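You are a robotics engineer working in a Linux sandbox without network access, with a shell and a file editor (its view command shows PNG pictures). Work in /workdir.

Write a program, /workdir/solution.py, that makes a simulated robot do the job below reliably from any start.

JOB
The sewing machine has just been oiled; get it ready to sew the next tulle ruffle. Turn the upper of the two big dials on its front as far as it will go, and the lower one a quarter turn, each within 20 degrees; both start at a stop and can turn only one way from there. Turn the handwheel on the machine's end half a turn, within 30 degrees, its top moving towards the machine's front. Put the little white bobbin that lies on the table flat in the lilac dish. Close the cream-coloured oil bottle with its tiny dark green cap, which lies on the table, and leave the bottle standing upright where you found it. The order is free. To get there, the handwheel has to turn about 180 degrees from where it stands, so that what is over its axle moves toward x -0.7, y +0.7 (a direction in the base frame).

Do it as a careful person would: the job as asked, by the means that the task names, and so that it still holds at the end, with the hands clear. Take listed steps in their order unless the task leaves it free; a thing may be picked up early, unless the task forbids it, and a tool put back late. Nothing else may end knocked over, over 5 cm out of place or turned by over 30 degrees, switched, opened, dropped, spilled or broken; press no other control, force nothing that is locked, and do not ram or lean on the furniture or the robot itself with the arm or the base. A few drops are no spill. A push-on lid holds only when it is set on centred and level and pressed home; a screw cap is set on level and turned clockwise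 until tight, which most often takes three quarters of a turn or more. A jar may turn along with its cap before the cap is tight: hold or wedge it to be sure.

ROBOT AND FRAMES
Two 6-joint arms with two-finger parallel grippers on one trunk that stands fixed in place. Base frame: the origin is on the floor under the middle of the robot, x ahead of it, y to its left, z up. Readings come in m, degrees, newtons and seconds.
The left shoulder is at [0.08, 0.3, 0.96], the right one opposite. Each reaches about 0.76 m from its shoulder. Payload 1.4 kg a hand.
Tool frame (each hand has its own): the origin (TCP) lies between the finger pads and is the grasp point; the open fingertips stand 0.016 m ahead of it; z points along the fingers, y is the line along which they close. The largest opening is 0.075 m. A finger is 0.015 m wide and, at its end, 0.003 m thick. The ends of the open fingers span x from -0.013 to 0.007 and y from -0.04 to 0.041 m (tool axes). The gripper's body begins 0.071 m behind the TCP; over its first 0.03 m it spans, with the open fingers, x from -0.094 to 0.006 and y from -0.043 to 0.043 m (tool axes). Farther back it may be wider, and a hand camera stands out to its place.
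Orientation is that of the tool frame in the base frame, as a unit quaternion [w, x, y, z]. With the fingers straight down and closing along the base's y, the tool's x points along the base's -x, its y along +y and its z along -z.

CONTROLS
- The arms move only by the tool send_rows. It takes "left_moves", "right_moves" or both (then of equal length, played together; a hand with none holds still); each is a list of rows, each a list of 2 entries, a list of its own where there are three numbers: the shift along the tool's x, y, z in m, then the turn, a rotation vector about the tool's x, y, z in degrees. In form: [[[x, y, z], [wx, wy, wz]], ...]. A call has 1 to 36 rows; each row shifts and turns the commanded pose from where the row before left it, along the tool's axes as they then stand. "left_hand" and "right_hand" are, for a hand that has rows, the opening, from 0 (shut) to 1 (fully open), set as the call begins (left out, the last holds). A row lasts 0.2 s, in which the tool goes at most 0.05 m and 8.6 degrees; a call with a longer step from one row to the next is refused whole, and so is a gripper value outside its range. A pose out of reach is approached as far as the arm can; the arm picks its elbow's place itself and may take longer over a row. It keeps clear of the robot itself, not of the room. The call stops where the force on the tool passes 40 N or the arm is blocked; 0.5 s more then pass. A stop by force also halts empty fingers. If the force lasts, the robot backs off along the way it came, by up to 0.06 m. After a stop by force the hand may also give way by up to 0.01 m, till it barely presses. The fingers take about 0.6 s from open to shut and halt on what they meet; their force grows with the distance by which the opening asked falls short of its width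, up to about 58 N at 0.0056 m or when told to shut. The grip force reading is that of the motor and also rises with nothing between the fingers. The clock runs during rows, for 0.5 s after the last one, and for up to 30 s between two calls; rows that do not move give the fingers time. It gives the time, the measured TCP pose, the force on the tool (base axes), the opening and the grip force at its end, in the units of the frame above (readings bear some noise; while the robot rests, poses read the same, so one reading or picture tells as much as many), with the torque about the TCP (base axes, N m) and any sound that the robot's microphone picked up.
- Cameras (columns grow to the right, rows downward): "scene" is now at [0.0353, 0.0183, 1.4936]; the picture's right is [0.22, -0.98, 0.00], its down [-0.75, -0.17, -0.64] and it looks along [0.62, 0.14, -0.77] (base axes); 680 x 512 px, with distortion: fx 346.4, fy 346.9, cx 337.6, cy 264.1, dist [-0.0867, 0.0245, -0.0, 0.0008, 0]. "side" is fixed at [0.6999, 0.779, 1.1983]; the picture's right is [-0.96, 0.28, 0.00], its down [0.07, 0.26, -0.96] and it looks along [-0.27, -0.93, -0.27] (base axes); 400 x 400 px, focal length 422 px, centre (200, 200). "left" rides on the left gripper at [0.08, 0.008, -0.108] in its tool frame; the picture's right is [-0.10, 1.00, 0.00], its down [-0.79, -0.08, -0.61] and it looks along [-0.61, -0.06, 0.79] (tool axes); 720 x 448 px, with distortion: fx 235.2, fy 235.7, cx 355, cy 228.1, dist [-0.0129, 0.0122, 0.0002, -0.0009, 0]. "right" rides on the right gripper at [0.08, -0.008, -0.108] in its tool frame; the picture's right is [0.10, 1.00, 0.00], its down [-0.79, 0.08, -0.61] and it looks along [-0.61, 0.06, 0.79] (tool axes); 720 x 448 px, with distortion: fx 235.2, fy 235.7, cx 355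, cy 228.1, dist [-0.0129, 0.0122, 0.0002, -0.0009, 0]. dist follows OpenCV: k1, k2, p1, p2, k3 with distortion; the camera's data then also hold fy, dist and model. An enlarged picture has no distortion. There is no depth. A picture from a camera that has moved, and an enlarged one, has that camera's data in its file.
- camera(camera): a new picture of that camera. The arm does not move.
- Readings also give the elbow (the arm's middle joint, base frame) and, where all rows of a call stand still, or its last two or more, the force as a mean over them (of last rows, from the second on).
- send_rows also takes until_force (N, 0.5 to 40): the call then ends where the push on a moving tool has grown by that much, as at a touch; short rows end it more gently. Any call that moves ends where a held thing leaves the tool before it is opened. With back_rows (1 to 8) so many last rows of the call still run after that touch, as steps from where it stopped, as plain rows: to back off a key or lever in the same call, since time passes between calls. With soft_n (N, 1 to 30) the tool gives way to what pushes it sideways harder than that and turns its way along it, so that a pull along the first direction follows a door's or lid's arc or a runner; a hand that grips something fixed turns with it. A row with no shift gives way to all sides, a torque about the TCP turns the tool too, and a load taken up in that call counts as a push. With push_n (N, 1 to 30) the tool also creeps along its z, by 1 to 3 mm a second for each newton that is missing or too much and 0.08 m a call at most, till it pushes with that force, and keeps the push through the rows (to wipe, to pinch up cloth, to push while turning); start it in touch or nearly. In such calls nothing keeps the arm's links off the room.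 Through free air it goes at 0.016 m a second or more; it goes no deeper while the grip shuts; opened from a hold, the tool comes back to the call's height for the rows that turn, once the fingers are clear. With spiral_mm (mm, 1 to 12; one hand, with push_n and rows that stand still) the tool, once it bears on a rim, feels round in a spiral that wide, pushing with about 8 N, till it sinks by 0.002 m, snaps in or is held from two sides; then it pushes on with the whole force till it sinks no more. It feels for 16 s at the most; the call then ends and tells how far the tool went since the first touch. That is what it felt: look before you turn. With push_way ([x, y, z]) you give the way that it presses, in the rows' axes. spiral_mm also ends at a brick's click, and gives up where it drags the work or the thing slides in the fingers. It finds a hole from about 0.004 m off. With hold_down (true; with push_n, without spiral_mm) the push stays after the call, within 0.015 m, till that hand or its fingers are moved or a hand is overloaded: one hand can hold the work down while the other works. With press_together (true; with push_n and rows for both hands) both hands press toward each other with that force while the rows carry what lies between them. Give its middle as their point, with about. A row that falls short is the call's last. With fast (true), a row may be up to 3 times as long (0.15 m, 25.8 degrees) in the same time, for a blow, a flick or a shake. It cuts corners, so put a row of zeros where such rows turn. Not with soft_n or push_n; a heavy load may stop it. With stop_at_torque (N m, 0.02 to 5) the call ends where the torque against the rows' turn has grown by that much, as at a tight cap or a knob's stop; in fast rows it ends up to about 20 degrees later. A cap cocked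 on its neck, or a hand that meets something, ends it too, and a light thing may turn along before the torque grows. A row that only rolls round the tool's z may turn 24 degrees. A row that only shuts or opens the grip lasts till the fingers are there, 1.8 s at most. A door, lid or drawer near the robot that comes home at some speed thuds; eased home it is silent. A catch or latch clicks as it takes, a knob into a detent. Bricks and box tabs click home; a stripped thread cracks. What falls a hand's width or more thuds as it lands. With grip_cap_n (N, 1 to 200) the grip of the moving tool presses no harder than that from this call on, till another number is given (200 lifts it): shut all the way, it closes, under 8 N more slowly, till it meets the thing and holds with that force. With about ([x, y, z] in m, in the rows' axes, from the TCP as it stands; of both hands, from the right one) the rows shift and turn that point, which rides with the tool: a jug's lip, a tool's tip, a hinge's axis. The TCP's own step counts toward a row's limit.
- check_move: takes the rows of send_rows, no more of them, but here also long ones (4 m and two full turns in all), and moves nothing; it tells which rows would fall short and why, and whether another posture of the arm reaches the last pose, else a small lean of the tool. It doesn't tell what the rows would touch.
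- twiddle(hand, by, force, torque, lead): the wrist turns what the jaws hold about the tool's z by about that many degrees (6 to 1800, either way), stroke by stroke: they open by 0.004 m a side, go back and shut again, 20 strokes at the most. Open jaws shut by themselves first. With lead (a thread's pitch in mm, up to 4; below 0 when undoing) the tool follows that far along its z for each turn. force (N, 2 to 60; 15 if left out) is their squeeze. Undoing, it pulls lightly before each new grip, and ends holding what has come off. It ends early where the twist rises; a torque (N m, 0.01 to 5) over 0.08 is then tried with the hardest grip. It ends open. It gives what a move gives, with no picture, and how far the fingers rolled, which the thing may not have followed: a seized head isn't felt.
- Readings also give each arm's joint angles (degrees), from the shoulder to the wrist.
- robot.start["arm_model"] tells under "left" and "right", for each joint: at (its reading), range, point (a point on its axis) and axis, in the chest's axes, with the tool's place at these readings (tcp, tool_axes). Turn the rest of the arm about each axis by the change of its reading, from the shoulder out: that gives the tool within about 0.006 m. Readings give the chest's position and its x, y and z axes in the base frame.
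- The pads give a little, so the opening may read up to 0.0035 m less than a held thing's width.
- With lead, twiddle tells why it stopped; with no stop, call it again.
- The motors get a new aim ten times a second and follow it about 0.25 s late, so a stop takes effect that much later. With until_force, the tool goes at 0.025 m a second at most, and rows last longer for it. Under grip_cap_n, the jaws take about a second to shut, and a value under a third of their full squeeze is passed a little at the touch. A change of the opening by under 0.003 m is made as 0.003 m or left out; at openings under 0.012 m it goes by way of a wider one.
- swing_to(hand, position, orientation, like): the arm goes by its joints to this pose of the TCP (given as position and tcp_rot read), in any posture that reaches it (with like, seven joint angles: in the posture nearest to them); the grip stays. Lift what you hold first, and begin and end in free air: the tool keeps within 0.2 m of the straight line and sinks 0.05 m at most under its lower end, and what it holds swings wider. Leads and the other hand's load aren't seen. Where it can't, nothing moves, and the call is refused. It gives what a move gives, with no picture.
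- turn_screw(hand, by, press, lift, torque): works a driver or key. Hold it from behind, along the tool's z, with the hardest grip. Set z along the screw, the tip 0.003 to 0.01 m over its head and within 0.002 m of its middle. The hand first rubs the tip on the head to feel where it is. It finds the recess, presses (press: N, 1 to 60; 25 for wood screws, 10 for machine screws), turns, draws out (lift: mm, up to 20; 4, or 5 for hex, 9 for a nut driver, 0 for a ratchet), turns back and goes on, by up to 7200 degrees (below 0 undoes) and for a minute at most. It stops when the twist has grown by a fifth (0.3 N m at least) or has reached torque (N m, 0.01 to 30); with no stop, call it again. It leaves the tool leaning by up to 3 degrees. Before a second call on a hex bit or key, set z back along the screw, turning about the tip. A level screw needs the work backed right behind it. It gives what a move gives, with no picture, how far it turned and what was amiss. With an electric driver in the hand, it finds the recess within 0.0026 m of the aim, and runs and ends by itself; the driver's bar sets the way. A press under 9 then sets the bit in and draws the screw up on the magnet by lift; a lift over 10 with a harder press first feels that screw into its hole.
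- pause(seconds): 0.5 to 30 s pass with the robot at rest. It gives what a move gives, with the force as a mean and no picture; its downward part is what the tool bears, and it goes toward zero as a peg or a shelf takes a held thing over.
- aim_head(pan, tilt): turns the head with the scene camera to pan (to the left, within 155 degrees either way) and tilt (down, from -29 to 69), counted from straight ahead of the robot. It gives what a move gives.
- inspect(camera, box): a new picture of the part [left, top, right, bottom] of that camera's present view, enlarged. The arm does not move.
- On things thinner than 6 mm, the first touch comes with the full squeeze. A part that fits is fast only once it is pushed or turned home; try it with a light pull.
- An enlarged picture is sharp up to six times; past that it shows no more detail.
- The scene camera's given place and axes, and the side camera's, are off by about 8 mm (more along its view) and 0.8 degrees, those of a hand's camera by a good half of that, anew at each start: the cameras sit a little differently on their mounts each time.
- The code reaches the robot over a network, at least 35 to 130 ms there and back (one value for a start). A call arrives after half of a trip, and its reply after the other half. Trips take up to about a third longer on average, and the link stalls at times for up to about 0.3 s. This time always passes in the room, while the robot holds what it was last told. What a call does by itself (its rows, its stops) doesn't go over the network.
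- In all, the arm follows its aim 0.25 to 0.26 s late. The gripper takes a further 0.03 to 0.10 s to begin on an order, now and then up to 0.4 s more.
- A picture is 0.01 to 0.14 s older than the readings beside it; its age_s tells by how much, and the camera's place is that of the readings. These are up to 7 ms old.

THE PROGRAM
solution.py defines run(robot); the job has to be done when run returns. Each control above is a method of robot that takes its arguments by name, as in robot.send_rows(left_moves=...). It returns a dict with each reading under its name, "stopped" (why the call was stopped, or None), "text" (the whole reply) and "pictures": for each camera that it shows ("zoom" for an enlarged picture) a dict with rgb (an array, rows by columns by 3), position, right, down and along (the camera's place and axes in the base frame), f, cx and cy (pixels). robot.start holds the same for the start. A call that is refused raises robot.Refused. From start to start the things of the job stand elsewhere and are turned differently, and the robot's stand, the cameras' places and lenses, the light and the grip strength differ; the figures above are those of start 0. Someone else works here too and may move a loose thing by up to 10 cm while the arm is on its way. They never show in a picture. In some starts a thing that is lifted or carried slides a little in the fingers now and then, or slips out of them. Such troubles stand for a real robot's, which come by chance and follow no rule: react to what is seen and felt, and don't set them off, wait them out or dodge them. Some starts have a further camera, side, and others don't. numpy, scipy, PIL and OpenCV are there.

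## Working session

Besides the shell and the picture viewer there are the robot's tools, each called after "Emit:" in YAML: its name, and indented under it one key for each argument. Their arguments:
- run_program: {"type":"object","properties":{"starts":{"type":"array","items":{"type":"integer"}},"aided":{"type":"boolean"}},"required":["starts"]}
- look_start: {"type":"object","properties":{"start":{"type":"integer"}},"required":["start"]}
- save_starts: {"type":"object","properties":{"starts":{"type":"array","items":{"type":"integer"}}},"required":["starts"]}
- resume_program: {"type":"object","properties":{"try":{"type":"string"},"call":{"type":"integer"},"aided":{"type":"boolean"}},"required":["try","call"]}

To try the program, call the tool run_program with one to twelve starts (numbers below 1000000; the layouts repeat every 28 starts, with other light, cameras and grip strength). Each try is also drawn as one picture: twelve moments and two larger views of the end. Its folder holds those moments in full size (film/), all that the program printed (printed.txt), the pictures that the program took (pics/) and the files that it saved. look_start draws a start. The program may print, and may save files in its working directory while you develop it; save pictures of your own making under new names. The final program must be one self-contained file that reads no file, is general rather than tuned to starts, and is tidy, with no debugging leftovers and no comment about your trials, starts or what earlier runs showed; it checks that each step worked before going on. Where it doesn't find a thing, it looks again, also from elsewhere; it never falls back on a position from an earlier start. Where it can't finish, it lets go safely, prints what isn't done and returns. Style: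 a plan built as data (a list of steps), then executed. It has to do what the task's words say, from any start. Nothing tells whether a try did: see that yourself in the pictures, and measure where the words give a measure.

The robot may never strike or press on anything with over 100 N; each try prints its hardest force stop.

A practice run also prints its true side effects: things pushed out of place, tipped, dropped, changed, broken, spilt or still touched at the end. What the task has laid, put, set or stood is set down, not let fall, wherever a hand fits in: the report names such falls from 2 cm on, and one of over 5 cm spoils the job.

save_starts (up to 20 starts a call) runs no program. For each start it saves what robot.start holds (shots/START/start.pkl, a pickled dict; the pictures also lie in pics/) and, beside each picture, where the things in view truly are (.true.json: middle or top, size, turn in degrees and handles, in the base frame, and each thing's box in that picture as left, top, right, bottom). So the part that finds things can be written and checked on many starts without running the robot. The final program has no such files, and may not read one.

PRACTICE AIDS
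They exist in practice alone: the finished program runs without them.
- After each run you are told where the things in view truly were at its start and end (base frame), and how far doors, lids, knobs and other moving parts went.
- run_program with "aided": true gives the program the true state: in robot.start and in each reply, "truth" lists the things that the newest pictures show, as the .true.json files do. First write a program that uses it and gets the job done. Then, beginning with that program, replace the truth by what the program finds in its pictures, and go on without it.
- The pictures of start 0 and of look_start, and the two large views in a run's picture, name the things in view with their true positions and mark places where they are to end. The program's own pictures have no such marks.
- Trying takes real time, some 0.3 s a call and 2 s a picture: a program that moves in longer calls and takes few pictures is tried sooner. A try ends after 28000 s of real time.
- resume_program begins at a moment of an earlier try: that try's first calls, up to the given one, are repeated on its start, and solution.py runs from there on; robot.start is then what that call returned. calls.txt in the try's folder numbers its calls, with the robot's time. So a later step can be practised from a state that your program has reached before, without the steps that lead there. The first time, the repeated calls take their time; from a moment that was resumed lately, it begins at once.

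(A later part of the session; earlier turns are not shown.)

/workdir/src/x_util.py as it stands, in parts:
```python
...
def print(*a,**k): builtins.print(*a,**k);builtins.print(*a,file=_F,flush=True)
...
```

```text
truly, at the end (base frame, m): stitch length dial middle [0.772, 0.103, 0.971], turned to 179.9 degrees (shut 0.0, open 180.0); stitch pattern dial middle [0.77, 0.101, 0.873], turned to 88.6 degrees (shut 0.0, open 180.0); handwheel middle [0.769, -0.012, 0.964], turned to 187.3 degrees (shut 0.0, open 360.0); wound bobbin middle [0.456, 0.158, 0.76], turned -104.0 degrees; lilac dish top [0.459, 0.156, 0.754], turned 53.0 degrees; machine oil bottle middle [0.398, -0.038, 0.818], turned -62.0 degrees; starch spray trigger middle [0.63, -0.15, 0.94], turned to -0.0 degrees (shut 0.0, open 22.0); starch spray bottle middle [0.627, -0.172, 0.865], turned 173.0 degrees; oil bottle cap middle [0.398, -0.038, 0.883], turned -69.0 degrees; starch spray trigger middle [0.71, -0.148, 0.94], turned to -0.0 degrees (shut 0.0, open 22.0); starch spray bottle middle [0.709, -0.169, 0.865], turned 177.0 degrees
truly, parts that move: stitch length dial turns from 0 (shut) to 180 (open) degrees: 0 at the start, 0 to 179.9 on the way, 179.9 at the end; stitch pattern dial turns from 0 (shut) to 180 (open) degrees: 0 at the start, 0 to 88.6 on the way, 88.6 at the end; handwheel turns from 0 (shut) to 360 (open) degrees: 0 at the start, -0.3 to 187.3 on the way, 187.3 at the end; starch spray trigger turns from 0 (shut) to 22 (open) degrees: -0 at the start, -0 to -0 on the way, -0 at the end; starch spray trigger turns from 0 (shut) to 22 (open) degrees: -0 at the start, -0 to -0 on the way, -0 at the end; power switch turns from -14 (shut) to 14 (open) degrees: 14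 at the start, 14 to 14 on the way, 14 at the end; starch spray trigger turns from 0 (shut) to 22 (open) degrees: -0 at the start, -0 to -0 on the way, -0 at the end; bobbin winder slides from 0 (shut) to 8 (open) mm: 0 at the start, 0 to 0 on the way, 0 at the end

start 266816: the program ran to its end; ended at 574 s after 360 calls; force stops 0; side effects: none; picture: runs/057_start266816/film.png
truly, at the start (base frame, m): stitch length dial middle [0.772, 0.103, 0.971], turned to 0.0 degrees (shut 0.0, open 180.0); stitch pattern dial middle [0.77, 0.101, 0.873], turned to 0.0 degrees (shut 0.0, open 180.0); handwheel middle [0.769, -0.012, 0.964], turned to 0.0 degrees (shut 0.0, open 360.0); wound bobbin middle [0.353, 0.117, 0.756], turned 98.0 degrees; lilac dish top [0.466, 0.125, 0.754], turned 2.0 degrees; machine oil bottle middle [0.455, -0.016, 0.818], turned -106.0 degrees; lilac dish middle [0.466, 0.125, 0.761], turned 2.0 degrees; starch spray bottle middle [0.627, -0.172, 0.865], turned 173.0 degrees; starch spray trigger middle [0.63, -0.15, 0.94], turned to -0.0 degrees (shut 0.0, open 22.0); gathered tulle ruffle middle [0.681, 0.338, 0.78], its own corners [[0.586, 0.308, 0.751], [0.715, 0.427, 0.786], [0.722, 0.435, 0.812], [0.605, 0.328, 0.816]], 44% lying open; starch spray bottle middle [0.709, -0.169, 0.865], turned 177.0 degrees; starch spray trigger middle [0.71, -0.148, 0.94], turned to -0.0 degrees (shut 0.0, open 22.0); sewing machine plug middle [0.272, 0.06, 0.668], turned -45.0 degrees; oil bottle cap middle [0.665, -0.085, 0.757], turned -135.0 degrees; flowered saucer middle [0.639, 0.029, 0.764], turned -135.0 degrees; power switch middle [0.746, 0.027, 0.861], turned to 14.0 degrees (shut -14.0, open 14.0)
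truly, at the end (base frame, m): stitch length dial middle [0.772, 0.103, 0.971], turned to 179.9 degrees (shut 0.0, open 180.0); stitch pattern dial middle [0.77, 0.101, 0.873], turned to 90.1 degrees (shut 0.0, open 180.0); handwheel middle [0.769, -0.012, 0.964], turned to 178.6 degrees (shut 0.0, open 360.0); wound bobbin middle [0.467, 0.126, 0.76], turned 103.0 degrees; lilac dish top [0.466, 0.125, 0.754], turned 2.0 degrees; machine oil bottle middle [0.452, -0.017, 0.818], turned -107.0 degrees; starch spray trigger middle [0.63, -0.15, 0.94], turned to -0.0 degrees (shut 0.0, open 22.0); starch spray bottle middle [0.627, -0.172, 0.865], turned 173.0 degrees; starch spray trigger middle [0.71, -0.148, 0.94], turned to -0.0 degrees (shut 0.0, open 22.0); oil bottle cap middle [0.452, -0.017, 0.883], turned -146.0 degrees; starch spray bottle middle [0.709, -0.169, 0.865], turned 177.0 degrees; tulle roll middle [0.615, -0.742, 1.22], turned -135.0 degrees
truly, parts that move: stitch length dial turns from 0 (shut) to 180 (open) degrees: 0 at the start, 0 to 179.9 on the way, 179.9 at the end; stitch pattern dial turns from 0 (shut) to 180 (open) degrees: 0 at the start, 0 to 90.6 on the way, 90.1 at the end; handwheel turns from 0 (shut) to 360 (open) degrees: 0 at the start, 0 to 178.6 on the way, 178.6 at the end; starch spray trigger turns from 0 (shut) to 22 (open) degrees: -0 at the start, -0 to -0 on the way, -0 at the end; starch spray trigger turns from 0 (shut) to 22 (open) degrees: -0 at the start, -0 to -0 on the way, -0 at the end; power switch turns from -14 (shut) to 14 (open) degrees: 14 at the start, 14 to 14 on the way, 14 at the end; bobbin winder slides from 0 (shut) to 8 (open) mm: 0 at the start, 0 to 0 on the way, 0 at the end; speed slider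 slides from 22 (shut) to 44 (open) mm: 22 at the start, 22 to 22 on the way, 22 at the end

start 153127: the program ran to its end; ended at 505 s after 312 calls; force stops 0; side effects: none; picture: runs/057_start153127/film.png
truly, at the start (base frame, m): stitch length dial middle [0.772, 0.103, 0.971], turned to 0.0 degrees (shut 0.0, open 180.0); stitch pattern dial middle [0.77, 0.101, 0.873], turned to 0.0 degrees (shut 0.0, open 180.0); handwheel middle [0.769, -0.012, 0.964], turned to 0.0 degrees (shut 0.0, open 360.0); wound bobbin middle [0.417, 0.085, 0.756], turned -8.0 degrees; lilac dish top [0.457, 0.173, 0.754], turned -60.0 degrees; machine oil bottle middle [0.385, -0.029, 0.818], turned -16.0 degrees; lilac dish middle [0.457, 0.173, 0.761], turned -60.0 degrees; starch spray bottle middle [0.627, -0.172, 0.865], turned 173.0 degrees; starch spray trigger middle [0.63, -0.15, 0.94], turned to -0.0 degrees (shut 0.0, open 22.0); gathered tulle ruffle middle [0.681, 0.338, 0.78], its own corners [[0.586, 0.308, 0.751], [0.715, 0.427, 0.786], [0.722, 0.435, 0.812], [0.605, 0.328, 0.816]], 44% lying open; starch spray bottle middle [0.709, -0.169, 0.865], turned 177.0 degrees; starch spray trigger middle [0.71, -0.148, 0.94], turned to -0.0 degrees (shut 0.0, open 22.0); sewing machine plug middle [0.272, 0.06, 0.668], turned -45.0 degrees; oil bottle cap middle [0.665, -0.085, 0.757], turned -135.0 degrees; flowered saucer middle [0.639, 0.029, 0.764], turned -135.0 degrees; power switch middle [0.746, 0.027, 0.861], turned to 14.0 degrees (shut -14.0, open 14.0)
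truly, at the end (base frame, m): stitch length dial middle [0.772, 0.103, 0.971], turned to 180.0 degrees (shut 0.0, open 180.0); stitch pattern dial middle [0.77, 0.101, 0.873], turned to 90.1 degrees (shut 0.0, open 180.0); handwheel middle [0.769, -0.012, 0.964], turned to 188.6 degrees (shut 0.0, open 360.0); wound bobbin middle [0.456, 0.173, 0.76], turned 3.0 degrees; lilac dish top [0.457, 0.173, 0.754], turned -60.0 degrees; machine oil bottle middle [0.385, -0.031, 0.818], turned -16.0 degrees; starch spray trigger middle [0.63, -0.15, 0.94], turned to -0.0 degrees (shut 0.0, open 22.0); starch spray bottle middle [0.627, -0.172, 0.865], turned 173.0 degrees; oil bottle cap middle [0.385, -0.031, 0.883], turned -118.0 degrees; starch spray trigger middle [0.71, -0.148, 0.94], turned to -0.0 degrees (shut 0.0, open 22.0); starch spray bottle middle [0.709, -0.169, 0.865], turned 177.0 degrees; tulle roll middle [0.615, -0.742, 1.22], turned -135.0 degrees
truly, parts that move: stitch length dial turns from 0 (shut) to 180 (open) degrees: 0 at the start, 0 to 180 on the way, 180 at the end; stitch pattern dial turns from 0 (shut) to 180 (open) degrees: 0 at the start, 0 to 90.7 on the way, 90.1 at the end; handwheel turns from 0 (shut) to 360 (open) degrees: 0 at the start, -0.2 to 188.6 on the way, 188.6 at the end; starch spray trigger turns from 0 (shut) to 22 (open) degrees: -0 at the start, -0 to -0 on the way, -0 at the end; starch spray trigger turns from 0 (shut) to 22 (open) degrees: -0 at the start, -0 to -0 on the way, -0 at the end; power switch turns from -14 (shut) to 14 (open) degrees: 14 at the start, 14 to 14 on the way, 14 at the end; starch spray trigger turns from 0 (shut) to 22 (open) degrees: -0 at the start, -0 to -0 on the way, -0 at the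 end; bobbin winder slides from 0 (shut) to 8 (open) mm: 0 at the start, 0 to 0 on the way, 0 at the end

start 681536: the program ran to its end; ended at 580 s after 354 calls; force stops 0; side effects: none; picture: runs/057_start681536/film.png
truly, at the start (base frame, m): stitch length dial middle [0.772, 0.103, 0.971], turned to 0.0 degrees (shut 0.0, open 180.0); stitch pattern dial middle [0.77, 0.101, 0.873], turned to 0.0 degrees (shut 0.0, open 180.0); handwheel middle [0.769, -0.012, 0.964], turned to 0.0 degrees (shut 0.0, open 360.0); wound bobbin middle [0.494, 0.068, 0.756], turned 160.0 degrees; lilac dish top [0.464, 0.165, 0.754], turned 23.0 degrees; machine oil bottle middle [0.425, -0.018, 0.818], turned -140.0 degrees; lilac dish middle [0.464, 0.165, 0.761], turned 23.0 degrees; starch spray bottle middle [0.627, -0.172, 0.865], turned 173.0 degrees; starch spray trigger middle [0.63, -0.15, 0.94], turned to -0.0 degrees (shut 0.0, open 22.0); gathered tulle ruffle middle [0.681, 0.338, 0.78], its own corners [[0.586, 0.308, 0.751], [0.715, 0.427, 0.786], [0.722, 0.435, 0.812], [0.605, 0.328, 0.816]], 44% lying open; starch spray bottle middle [0.709, -0.169, 0.865], turned 177.0 degrees; sewing machine plug middle [0.272, 0.06, 0.668], turned -45.0 degrees; starch spray trigger middle [0.71, -0.148, 0.94], turned to -0.0 degrees (shut 0.0, open 22.0); oil bottle cap middle [0.665, -0.085, 0.757], turned -135.0 degrees; flowered saucer middle [0.639, 0.029, 0.764], turned -135.0 degrees; power switch middle [0.746, 0.027, 0.861], turned to 14.0 degrees (shut -14.0, open 14.0)
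truly, at the end (base frame, m): stitch length dial middle [0.772, 0.103, 0.971], turned to 179.8 degrees (shut 0.0, open 180.0); stitch pattern dial middle [0.77, 0.101, 0.873], turned to 90.2 degrees (shut 0.0, open 180.0); handwheel middle [0.769, -0.012, 0.964], turned to 181.2 degrees (shut 0.0, open 360.0); wound bobbin middle [0.462, 0.167, 0.76], turned 170.0 degrees; lilac dish top [0.464, 0.165, 0.754], turned 23.0 degrees; machine oil bottle middle [0.418, -0.024, 0.818], turned -138.0 degrees; starch spray trigger middle [0.63, -0.15, 0.94], turned to -0.0 degrees (shut 0.0, open 22.0); starch spray bottle middle [0.627, -0.172, 0.865], turned 173.0 degrees; starch spray trigger middle [0.71, -0.148, 0.94], turned to -0.0 degrees (shut 0.0, open 22.0); oil bottle cap middle [0.418, -0.024, 0.883], turned -84.0 degrees; starch spray bottle middle [0.709, -0.169, 0.865], turned 177.0 degrees; tulle roll middle [0.615, -0.742, 1.22], turned -135.0 degrees
truly, parts that move: stitch length dial turns from 0 (shut) to 180 (open) degrees: 0 at the start, 0 to 179.8 on the way, 179.8 at the end; stitch pattern dial turns from 0 (shut) to 180 (open) degrees: 0 at the start, 0 to 91.2 on the way, 90.2 at the end; handwheel turns from 0 (shut) to 360 (open) degrees: 0 at the start, -0.2 to 181.2 on the way, 181.2 at the end; starch spray trigger turns from 0 (shut) to 22 (open) degrees: -0 at the start, -0 to -0 on the way, -0 at the end; starch spray trigger turns from 0 (shut) to 22 (open) degrees: -0 at the start, -0 to -0 on the way, -0 at the end; power switch turns from -14 (shut) to 14 (open) degrees: 14 at the start, 14 to 14 on the way, 14 at the end; bobbin winder slides from 0 (shut) to 8 (open) mm: 0 at the start, 0 to 0 on the way, 0 at the end; speed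 slider slides from 22 (shut) to 44 (open) mm: 22 at the start, 22 to 22 on the way, 22 at the end

start 927373: the program ran to its end; ended at 509 s after 323 calls; force stops 0; side effects: none; picture: runs/057_start927373/film.png
truly, at the start (base frame, m): stitch length dial middle [0.666, 0.138, 0.971], turned to 0.0 degrees (shut 0.0, open 180.0); stitch pattern dial middle [0.664, 0.137, 0.873], turned to 0.0 degrees (shut 0.0, open 180.0); handwheel middle [0.663, 0.024, 0.964], turned to 0.0 degrees (shut 0.0, open 360.0); wound bobbin middle [0.366, 0.206, 0.756], turned 120.0 degrees; lilac dish top [0.264, 0.1, 0.754], turned -147.0 degrees; machine oil bottle middle [0.468, -0.027, 0.818], turned 130.0 degrees; starch spray bottle middle [0.521, -0.136, 0.865], turned 173.0 degrees; gathered tulle ruffle middle [0.575, 0.373, 0.78], its own corners [[0.48, 0.344, 0.751], [0.609, 0.463, 0.786], [0.616, 0.47, 0.812], [0.499, 0.363, 0.816]], 44% lying open; starch spray trigger middle [0.524, -0.115, 0.94], turned to -0.0 degrees (shut 0.0, open 22.0); starch spray bottle middle [0.603, -0.134, 0.865], turned 177.0 degrees; lilac dish middle [0.264, 0.1, 0.761], turned -147.0 degrees; starch spray trigger middle [0.604, -0.112, 0.94], turned to -0.0 degrees (shut 0.0, open 22.0); flowered saucer middle [0.533, 0.064, 0.764], turned -135.0 degrees; oil bottle cap middle [0.559, -0.049, 0.757], turned -135.0 degrees; power switch middle [0.64, 0.063, 0.861], turned to 14.0 degrees (shut -14.0, open 14.0); bobbin winder middle [0.676, 0.085, 1.029], slid to 0.0 (shut 0.0, open 0.008)
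truly, at the end (base frame, m): stitch length dial middle [0.666, 0.138, 0.971], turned to 179.8 degrees (shut 0.0, open 180.0); stitch pattern dial middle [0.664, 0.137, 0.873], turned to 89.9 degrees (shut 0.0, open 180.0); handwheel middle [0.663, 0.024, 0.964], turned to 183.2 degrees (shut 0.0, open 360.0); wound bobbin middle [0.26, 0.101, 0.76], turned 89.0 degrees; lilac dish top [0.264, 0.1, 0.754], turned -147.0 degrees; machine oil bottle middle [0.465, -0.031, 0.818], turned 130.0 degrees; starch spray trigger middle [0.524, -0.115, 0.94], turned to -0.0 degrees (shut 0.0, open 22.0); starch spray bottle middle [0.521, -0.136, 0.865], turned 173.0 degrees; starch spray trigger middle [0.604, -0.112, 0.94], turned to -0.0 degrees (shut 0.0, open 22.0); tulle roll middle [0.509, -0.707, 1.22], turned -135.0 degrees; starch spray bottle middle [0.603, -0.134, 0.865], turned 177.0 degrees; oil bottle cap middle [0.465, -0.031, 0.883], turned -144.0 degrees
truly, parts that move: stitch length dial turns from 0 (shut) to 180 (open) degrees: 0 at the start, 0 to 179.8 on the way, 179.8 at the end; stitch pattern dial turns from 0 (shut) to 180 (open) degrees: 0 at the start, 0 to 89.9 on the way, 89.9 at the end; handwheel turns from 0 (shut) to 360 (open) degrees: 0 at the start, 0 to 183.2 on the way, 183.2 at the end; starch spray trigger turns from 0 (shut) to 22 (open) degrees: -0 at the start, -0 to -0 on the way, -0 at the end; starch spray trigger turns from 0 (shut) to 22 (open) degrees: -0 at the start, -0 to -0 on the way, -0 at the end; power switch turns from -14 (shut) to 14 (open) degrees: 14 at the start, 14 to 14 on the way, 14 at the end; bobbin winder slides from 0 (shut) to 8 (open) mm: 0 at the start, 0 to 0 on the way, 0 at the end; starch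 spray trigger turns from 0 (shut) to 22 (open) degrees: -0 at the start, -0 to -0 on the way, -0 at the end

start 418616: the program ran to its end; ended at 605 s after 383 calls; force stops 0; side effects: none; picture: runs/057_start418616/film.png
truly, at the start (base frame, m): stitch length dial middle [0.772, 0.103, 0.971], turned to 0.0 degrees (shut 0.0, open 180.0); stitch pattern dial middle [0.77, 0.101, 0.873], turned to 0.0 degrees (shut 0.0, open 180.0); handwheel middle [0.769, -0.012, 0.964], turned to 0.0 degrees (shut 0.0, open 360.0); wound bobbin middle [0.494, 0.068, 0.756], turned 160.0 degrees; lilac dish top [0.464, 0.165, 0.754], turned 23.0 degrees; machine oil bottle middle [0.425, -0.018, 0.818], turned -140.0 degrees; lilac dish middle [0.464, 0.165, 0.761], turned 23.0 degrees; starch spray bottle middle [0.627, -0.172, 0.865], turned 173.0 degrees; starch spray trigger middle [0.63, -0.15, 0.94], turned to -0.0 degrees (shut 0.0, open 22.0); gathered tulle ruffle middle [0.681, 0.338, 0.78], its own corners [[0.586, 0.308, 0.751], [0.715, 0.427, 0.786], [0.722, 0.435, 0.812], [0.605, 0.328, 0.816]], 44% lying open; starch spray bottle middle [0.709, -0.169, 0.865], turned 177.0 degrees; starch spray trigger middle [0.71, -0.148, 0.94], turned to -0.0 degrees (shut 0.0, open 22.0); sewing machine plug middle [0.272, 0.06, 0.668], turned -45.0 degrees; oil bottle cap middle [0.665, -0.085, 0.757], turned -135.0 degrees; flowered saucer middle [0.639, 0.029, 0.764], turned -135.0 degrees; power switch middle [0.746, 0.027, 0.861], turned to 14.0 degrees (shut -14.0, open 14.0)
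truly, at the end (base frame, m): stitch length dial middle [0.772, 0.103, 0.971], turned to 180.0 degrees (shut 0.0, open 180.0); stitch pattern dial middle [0.77, 0.101, 0.873], turned to 90.0 degrees (shut 0.0, open 180.0); handwheel middle [0.769, -0.012, 0.964], turned to 185.7 degrees (shut 0.0, open 360.0); wound bobbin middle [0.463, 0.167, 0.76], turned 58.0 degrees; lilac dish top [0.464, 0.165, 0.754], turned 23.0 degrees; machine oil bottle middle [0.425, -0.018, 0.818], turned -140.0 degrees; starch spray trigger middle [0.63, -0.15, 0.94], turned to -0.0 degrees (shut 0.0, open 22.0); starch spray bottle middle [0.627, -0.172, 0.865], turned 173.0 degrees; starch spray trigger middle [0.71, -0.148, 0.94], turned to -0.0 degrees (shut 0.0, open 22.0); oil bottle cap middle [0.425, -0.018, 0.883], turned -87.0 degrees; starch spray bottle middle [0.709, -0.169, 0.865], turned 177.0 degrees; tulle roll middle [0.615, -0.742, 1.22], turned -135.0 degrees
truly, parts that move: stitch length dial turns from 0 (shut) to 180 (open) degrees: 0 at the start, 0 to 180 on the way, 180 at the end; stitch pattern dial turns from 0 (shut) to 180 (open) degrees: 0 at the start, 0 to 90 on the way, 90 at the end; handwheel turns from 0 (shut) to 360 (open) degrees: 0 at the start, -0.4 to 185.7 on the way, 185.7 at the end; starch spray trigger turns from 0 (shut) to 22 (open) degrees: -0 at the start, -0 to -0 on the way, -0 at the end; starch spray trigger turns from 0 (shut) to 22 (open) degrees: -0 at the start, -0 to -0 on the way, -0 at the end; power switch turns from -14 (shut) to 14 (open) degrees: 14 at the start, 14 to 14 on the way, 14 at the end; speed slider slides from 22 (shut) to 44 (open) mm: 22 at the start, 22 to 22 on the way, 22 at the end; bobbin winder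 slides from 0 (shut) to 8 (open) mm: 0 at the start, 0 to 0 on the way, 0 at the end
```

```bash
cd /workdir && cmp solution.py old/final_g.py && echo "solution.py = validated build"; for d in runs/057*; do cmp -s $d/solution.py solution.py && s=same || s=DIFF; echo "== $d $s: $(cat $d/printed.txt | head -5)"; done
python - <<'EOF'
import glob, cv2, numpy as np
rows=[]
for d in sorted(glob.glob('/workdir/runs/057*')):
    fs=sorted(glob.glob(d+'/pics/*_zoom.png'), key=lambda f:int(f.split('/')[-1].split('_')[0]))
    ims=[]
    for f in fs[-12:]:
        ims.append(f)
    # last zoom is the check of the cap; the bobbin's check is the one before the final look at the bottle
    print(d.split('_')[-1], [f.split('/')[-1][:3] for f in fs[-9:]])
EOF
```

```text
solution.py = validated build
== runs/057_start129690 same: 
== runs/057_start153127 same: 
== runs/057_start266816 same: 
== runs/057_start304757 same: 
== runs/057_start418616 same: 
== runs/057_start560020 same: 
== runs/057_start681536 same: 
== runs/057_start700028 same: 
== runs/057_start733011 same: 
== runs/057_start861203 same: 
== runs/057_start927373 same: 
== runs/057_start990418 same: 
start129690 ['321', '323', '324', '325', '326', '328', '329', '330', '331']
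start153127 ['338', '340', '341', '342', '343', '345', '346', '347', '348']
start266816 ['391', '393', '394', '395', '396', '398', '399', '400', '401']
start304757 ['323', '325', '326', '327', '328', '330', '331', '332', '333']
start418616 ['415', '416', '417', '418', '420', '421', '422', '423', '424']
start560020 ['402', '404', '405', '406', '407', '409', '410', '411', '412']
start681536 ['383', '385', '386', '387', '388', '390', '391', '392', '393']
start700028 ['362', '364', '365', '366', '367', '369', '370', '371', '372']
start733011 ['345', '347', '348', '349', '350', '352', '353', '354', '355']
start861203 ['321', '323', '324', '325', '326', '328', '329', '330', '331']
start927373 ['349', '351', '352', '353', '354', '356', '357', '358', '359']
start990418 ['347', '349', '350', '351', '352', '354', '355', '356', '357']
```

View /workdir/runs/057_start418616/film.png

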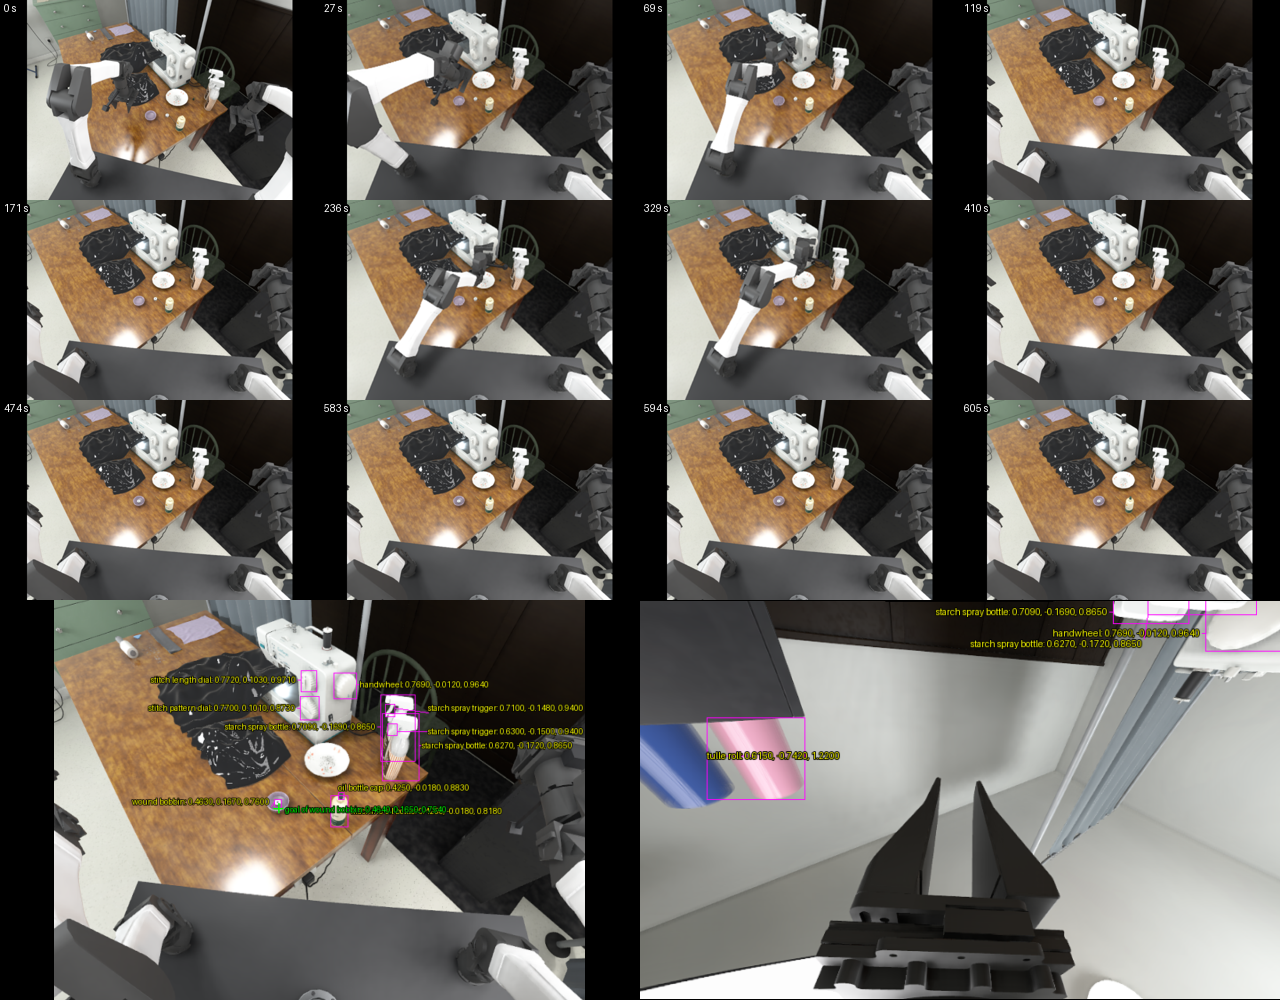

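```bash
cd /workdir && python - <<'EOF'
import glob, cv2, numpy as np
tiles=[]
for d in sorted(glob.glob('/workdir/runs/057*')):
    fs=sorted(glob.glob(d+'/pics/*_zoom.png'), key=lambda f:int(f.split('/')[-1].split('_')[0]))
    for f in (fs[-5], fs[-1]):
        im=cv2.resize(cv2.imread(f),(200,200),interpolation=cv2.INTER_AREA)
        cv2.putText(im,d.split('start')[-1],(3,14),0,.5,(0,255,255)); tiles.append(im)
cv2.imwrite('/tmp/m.png',np.vstack([np.hstack(tiles[i:i+6]) for i in range(0,24,6)]))
EOF
grep -n "open(\|pickle\|import \|start [0-9]" solution.py; wc -l solution.py
```

```text
6:import heapq
7:from collections import defaultdict
8:from contextlib import contextmanager, suppress
9:from dataclasses import dataclass, replace
10:from functools import cached_property
11:from itertools import product
13:import cv2
14:import numpy as np
15:from scipy import ndimage
16:from scipy.optimize import least_squares
17:from scipy.spatial.transform import Rotation
1778 solution.py
```

View /tmp/m.png

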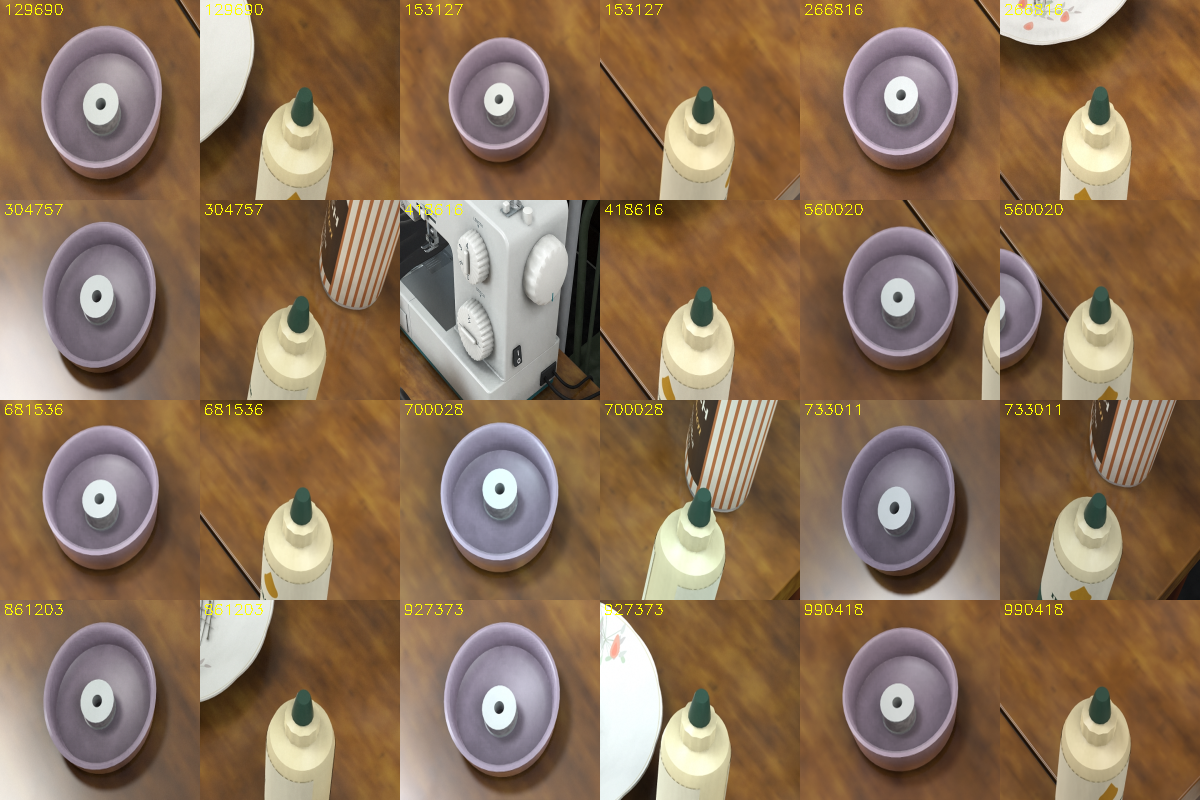

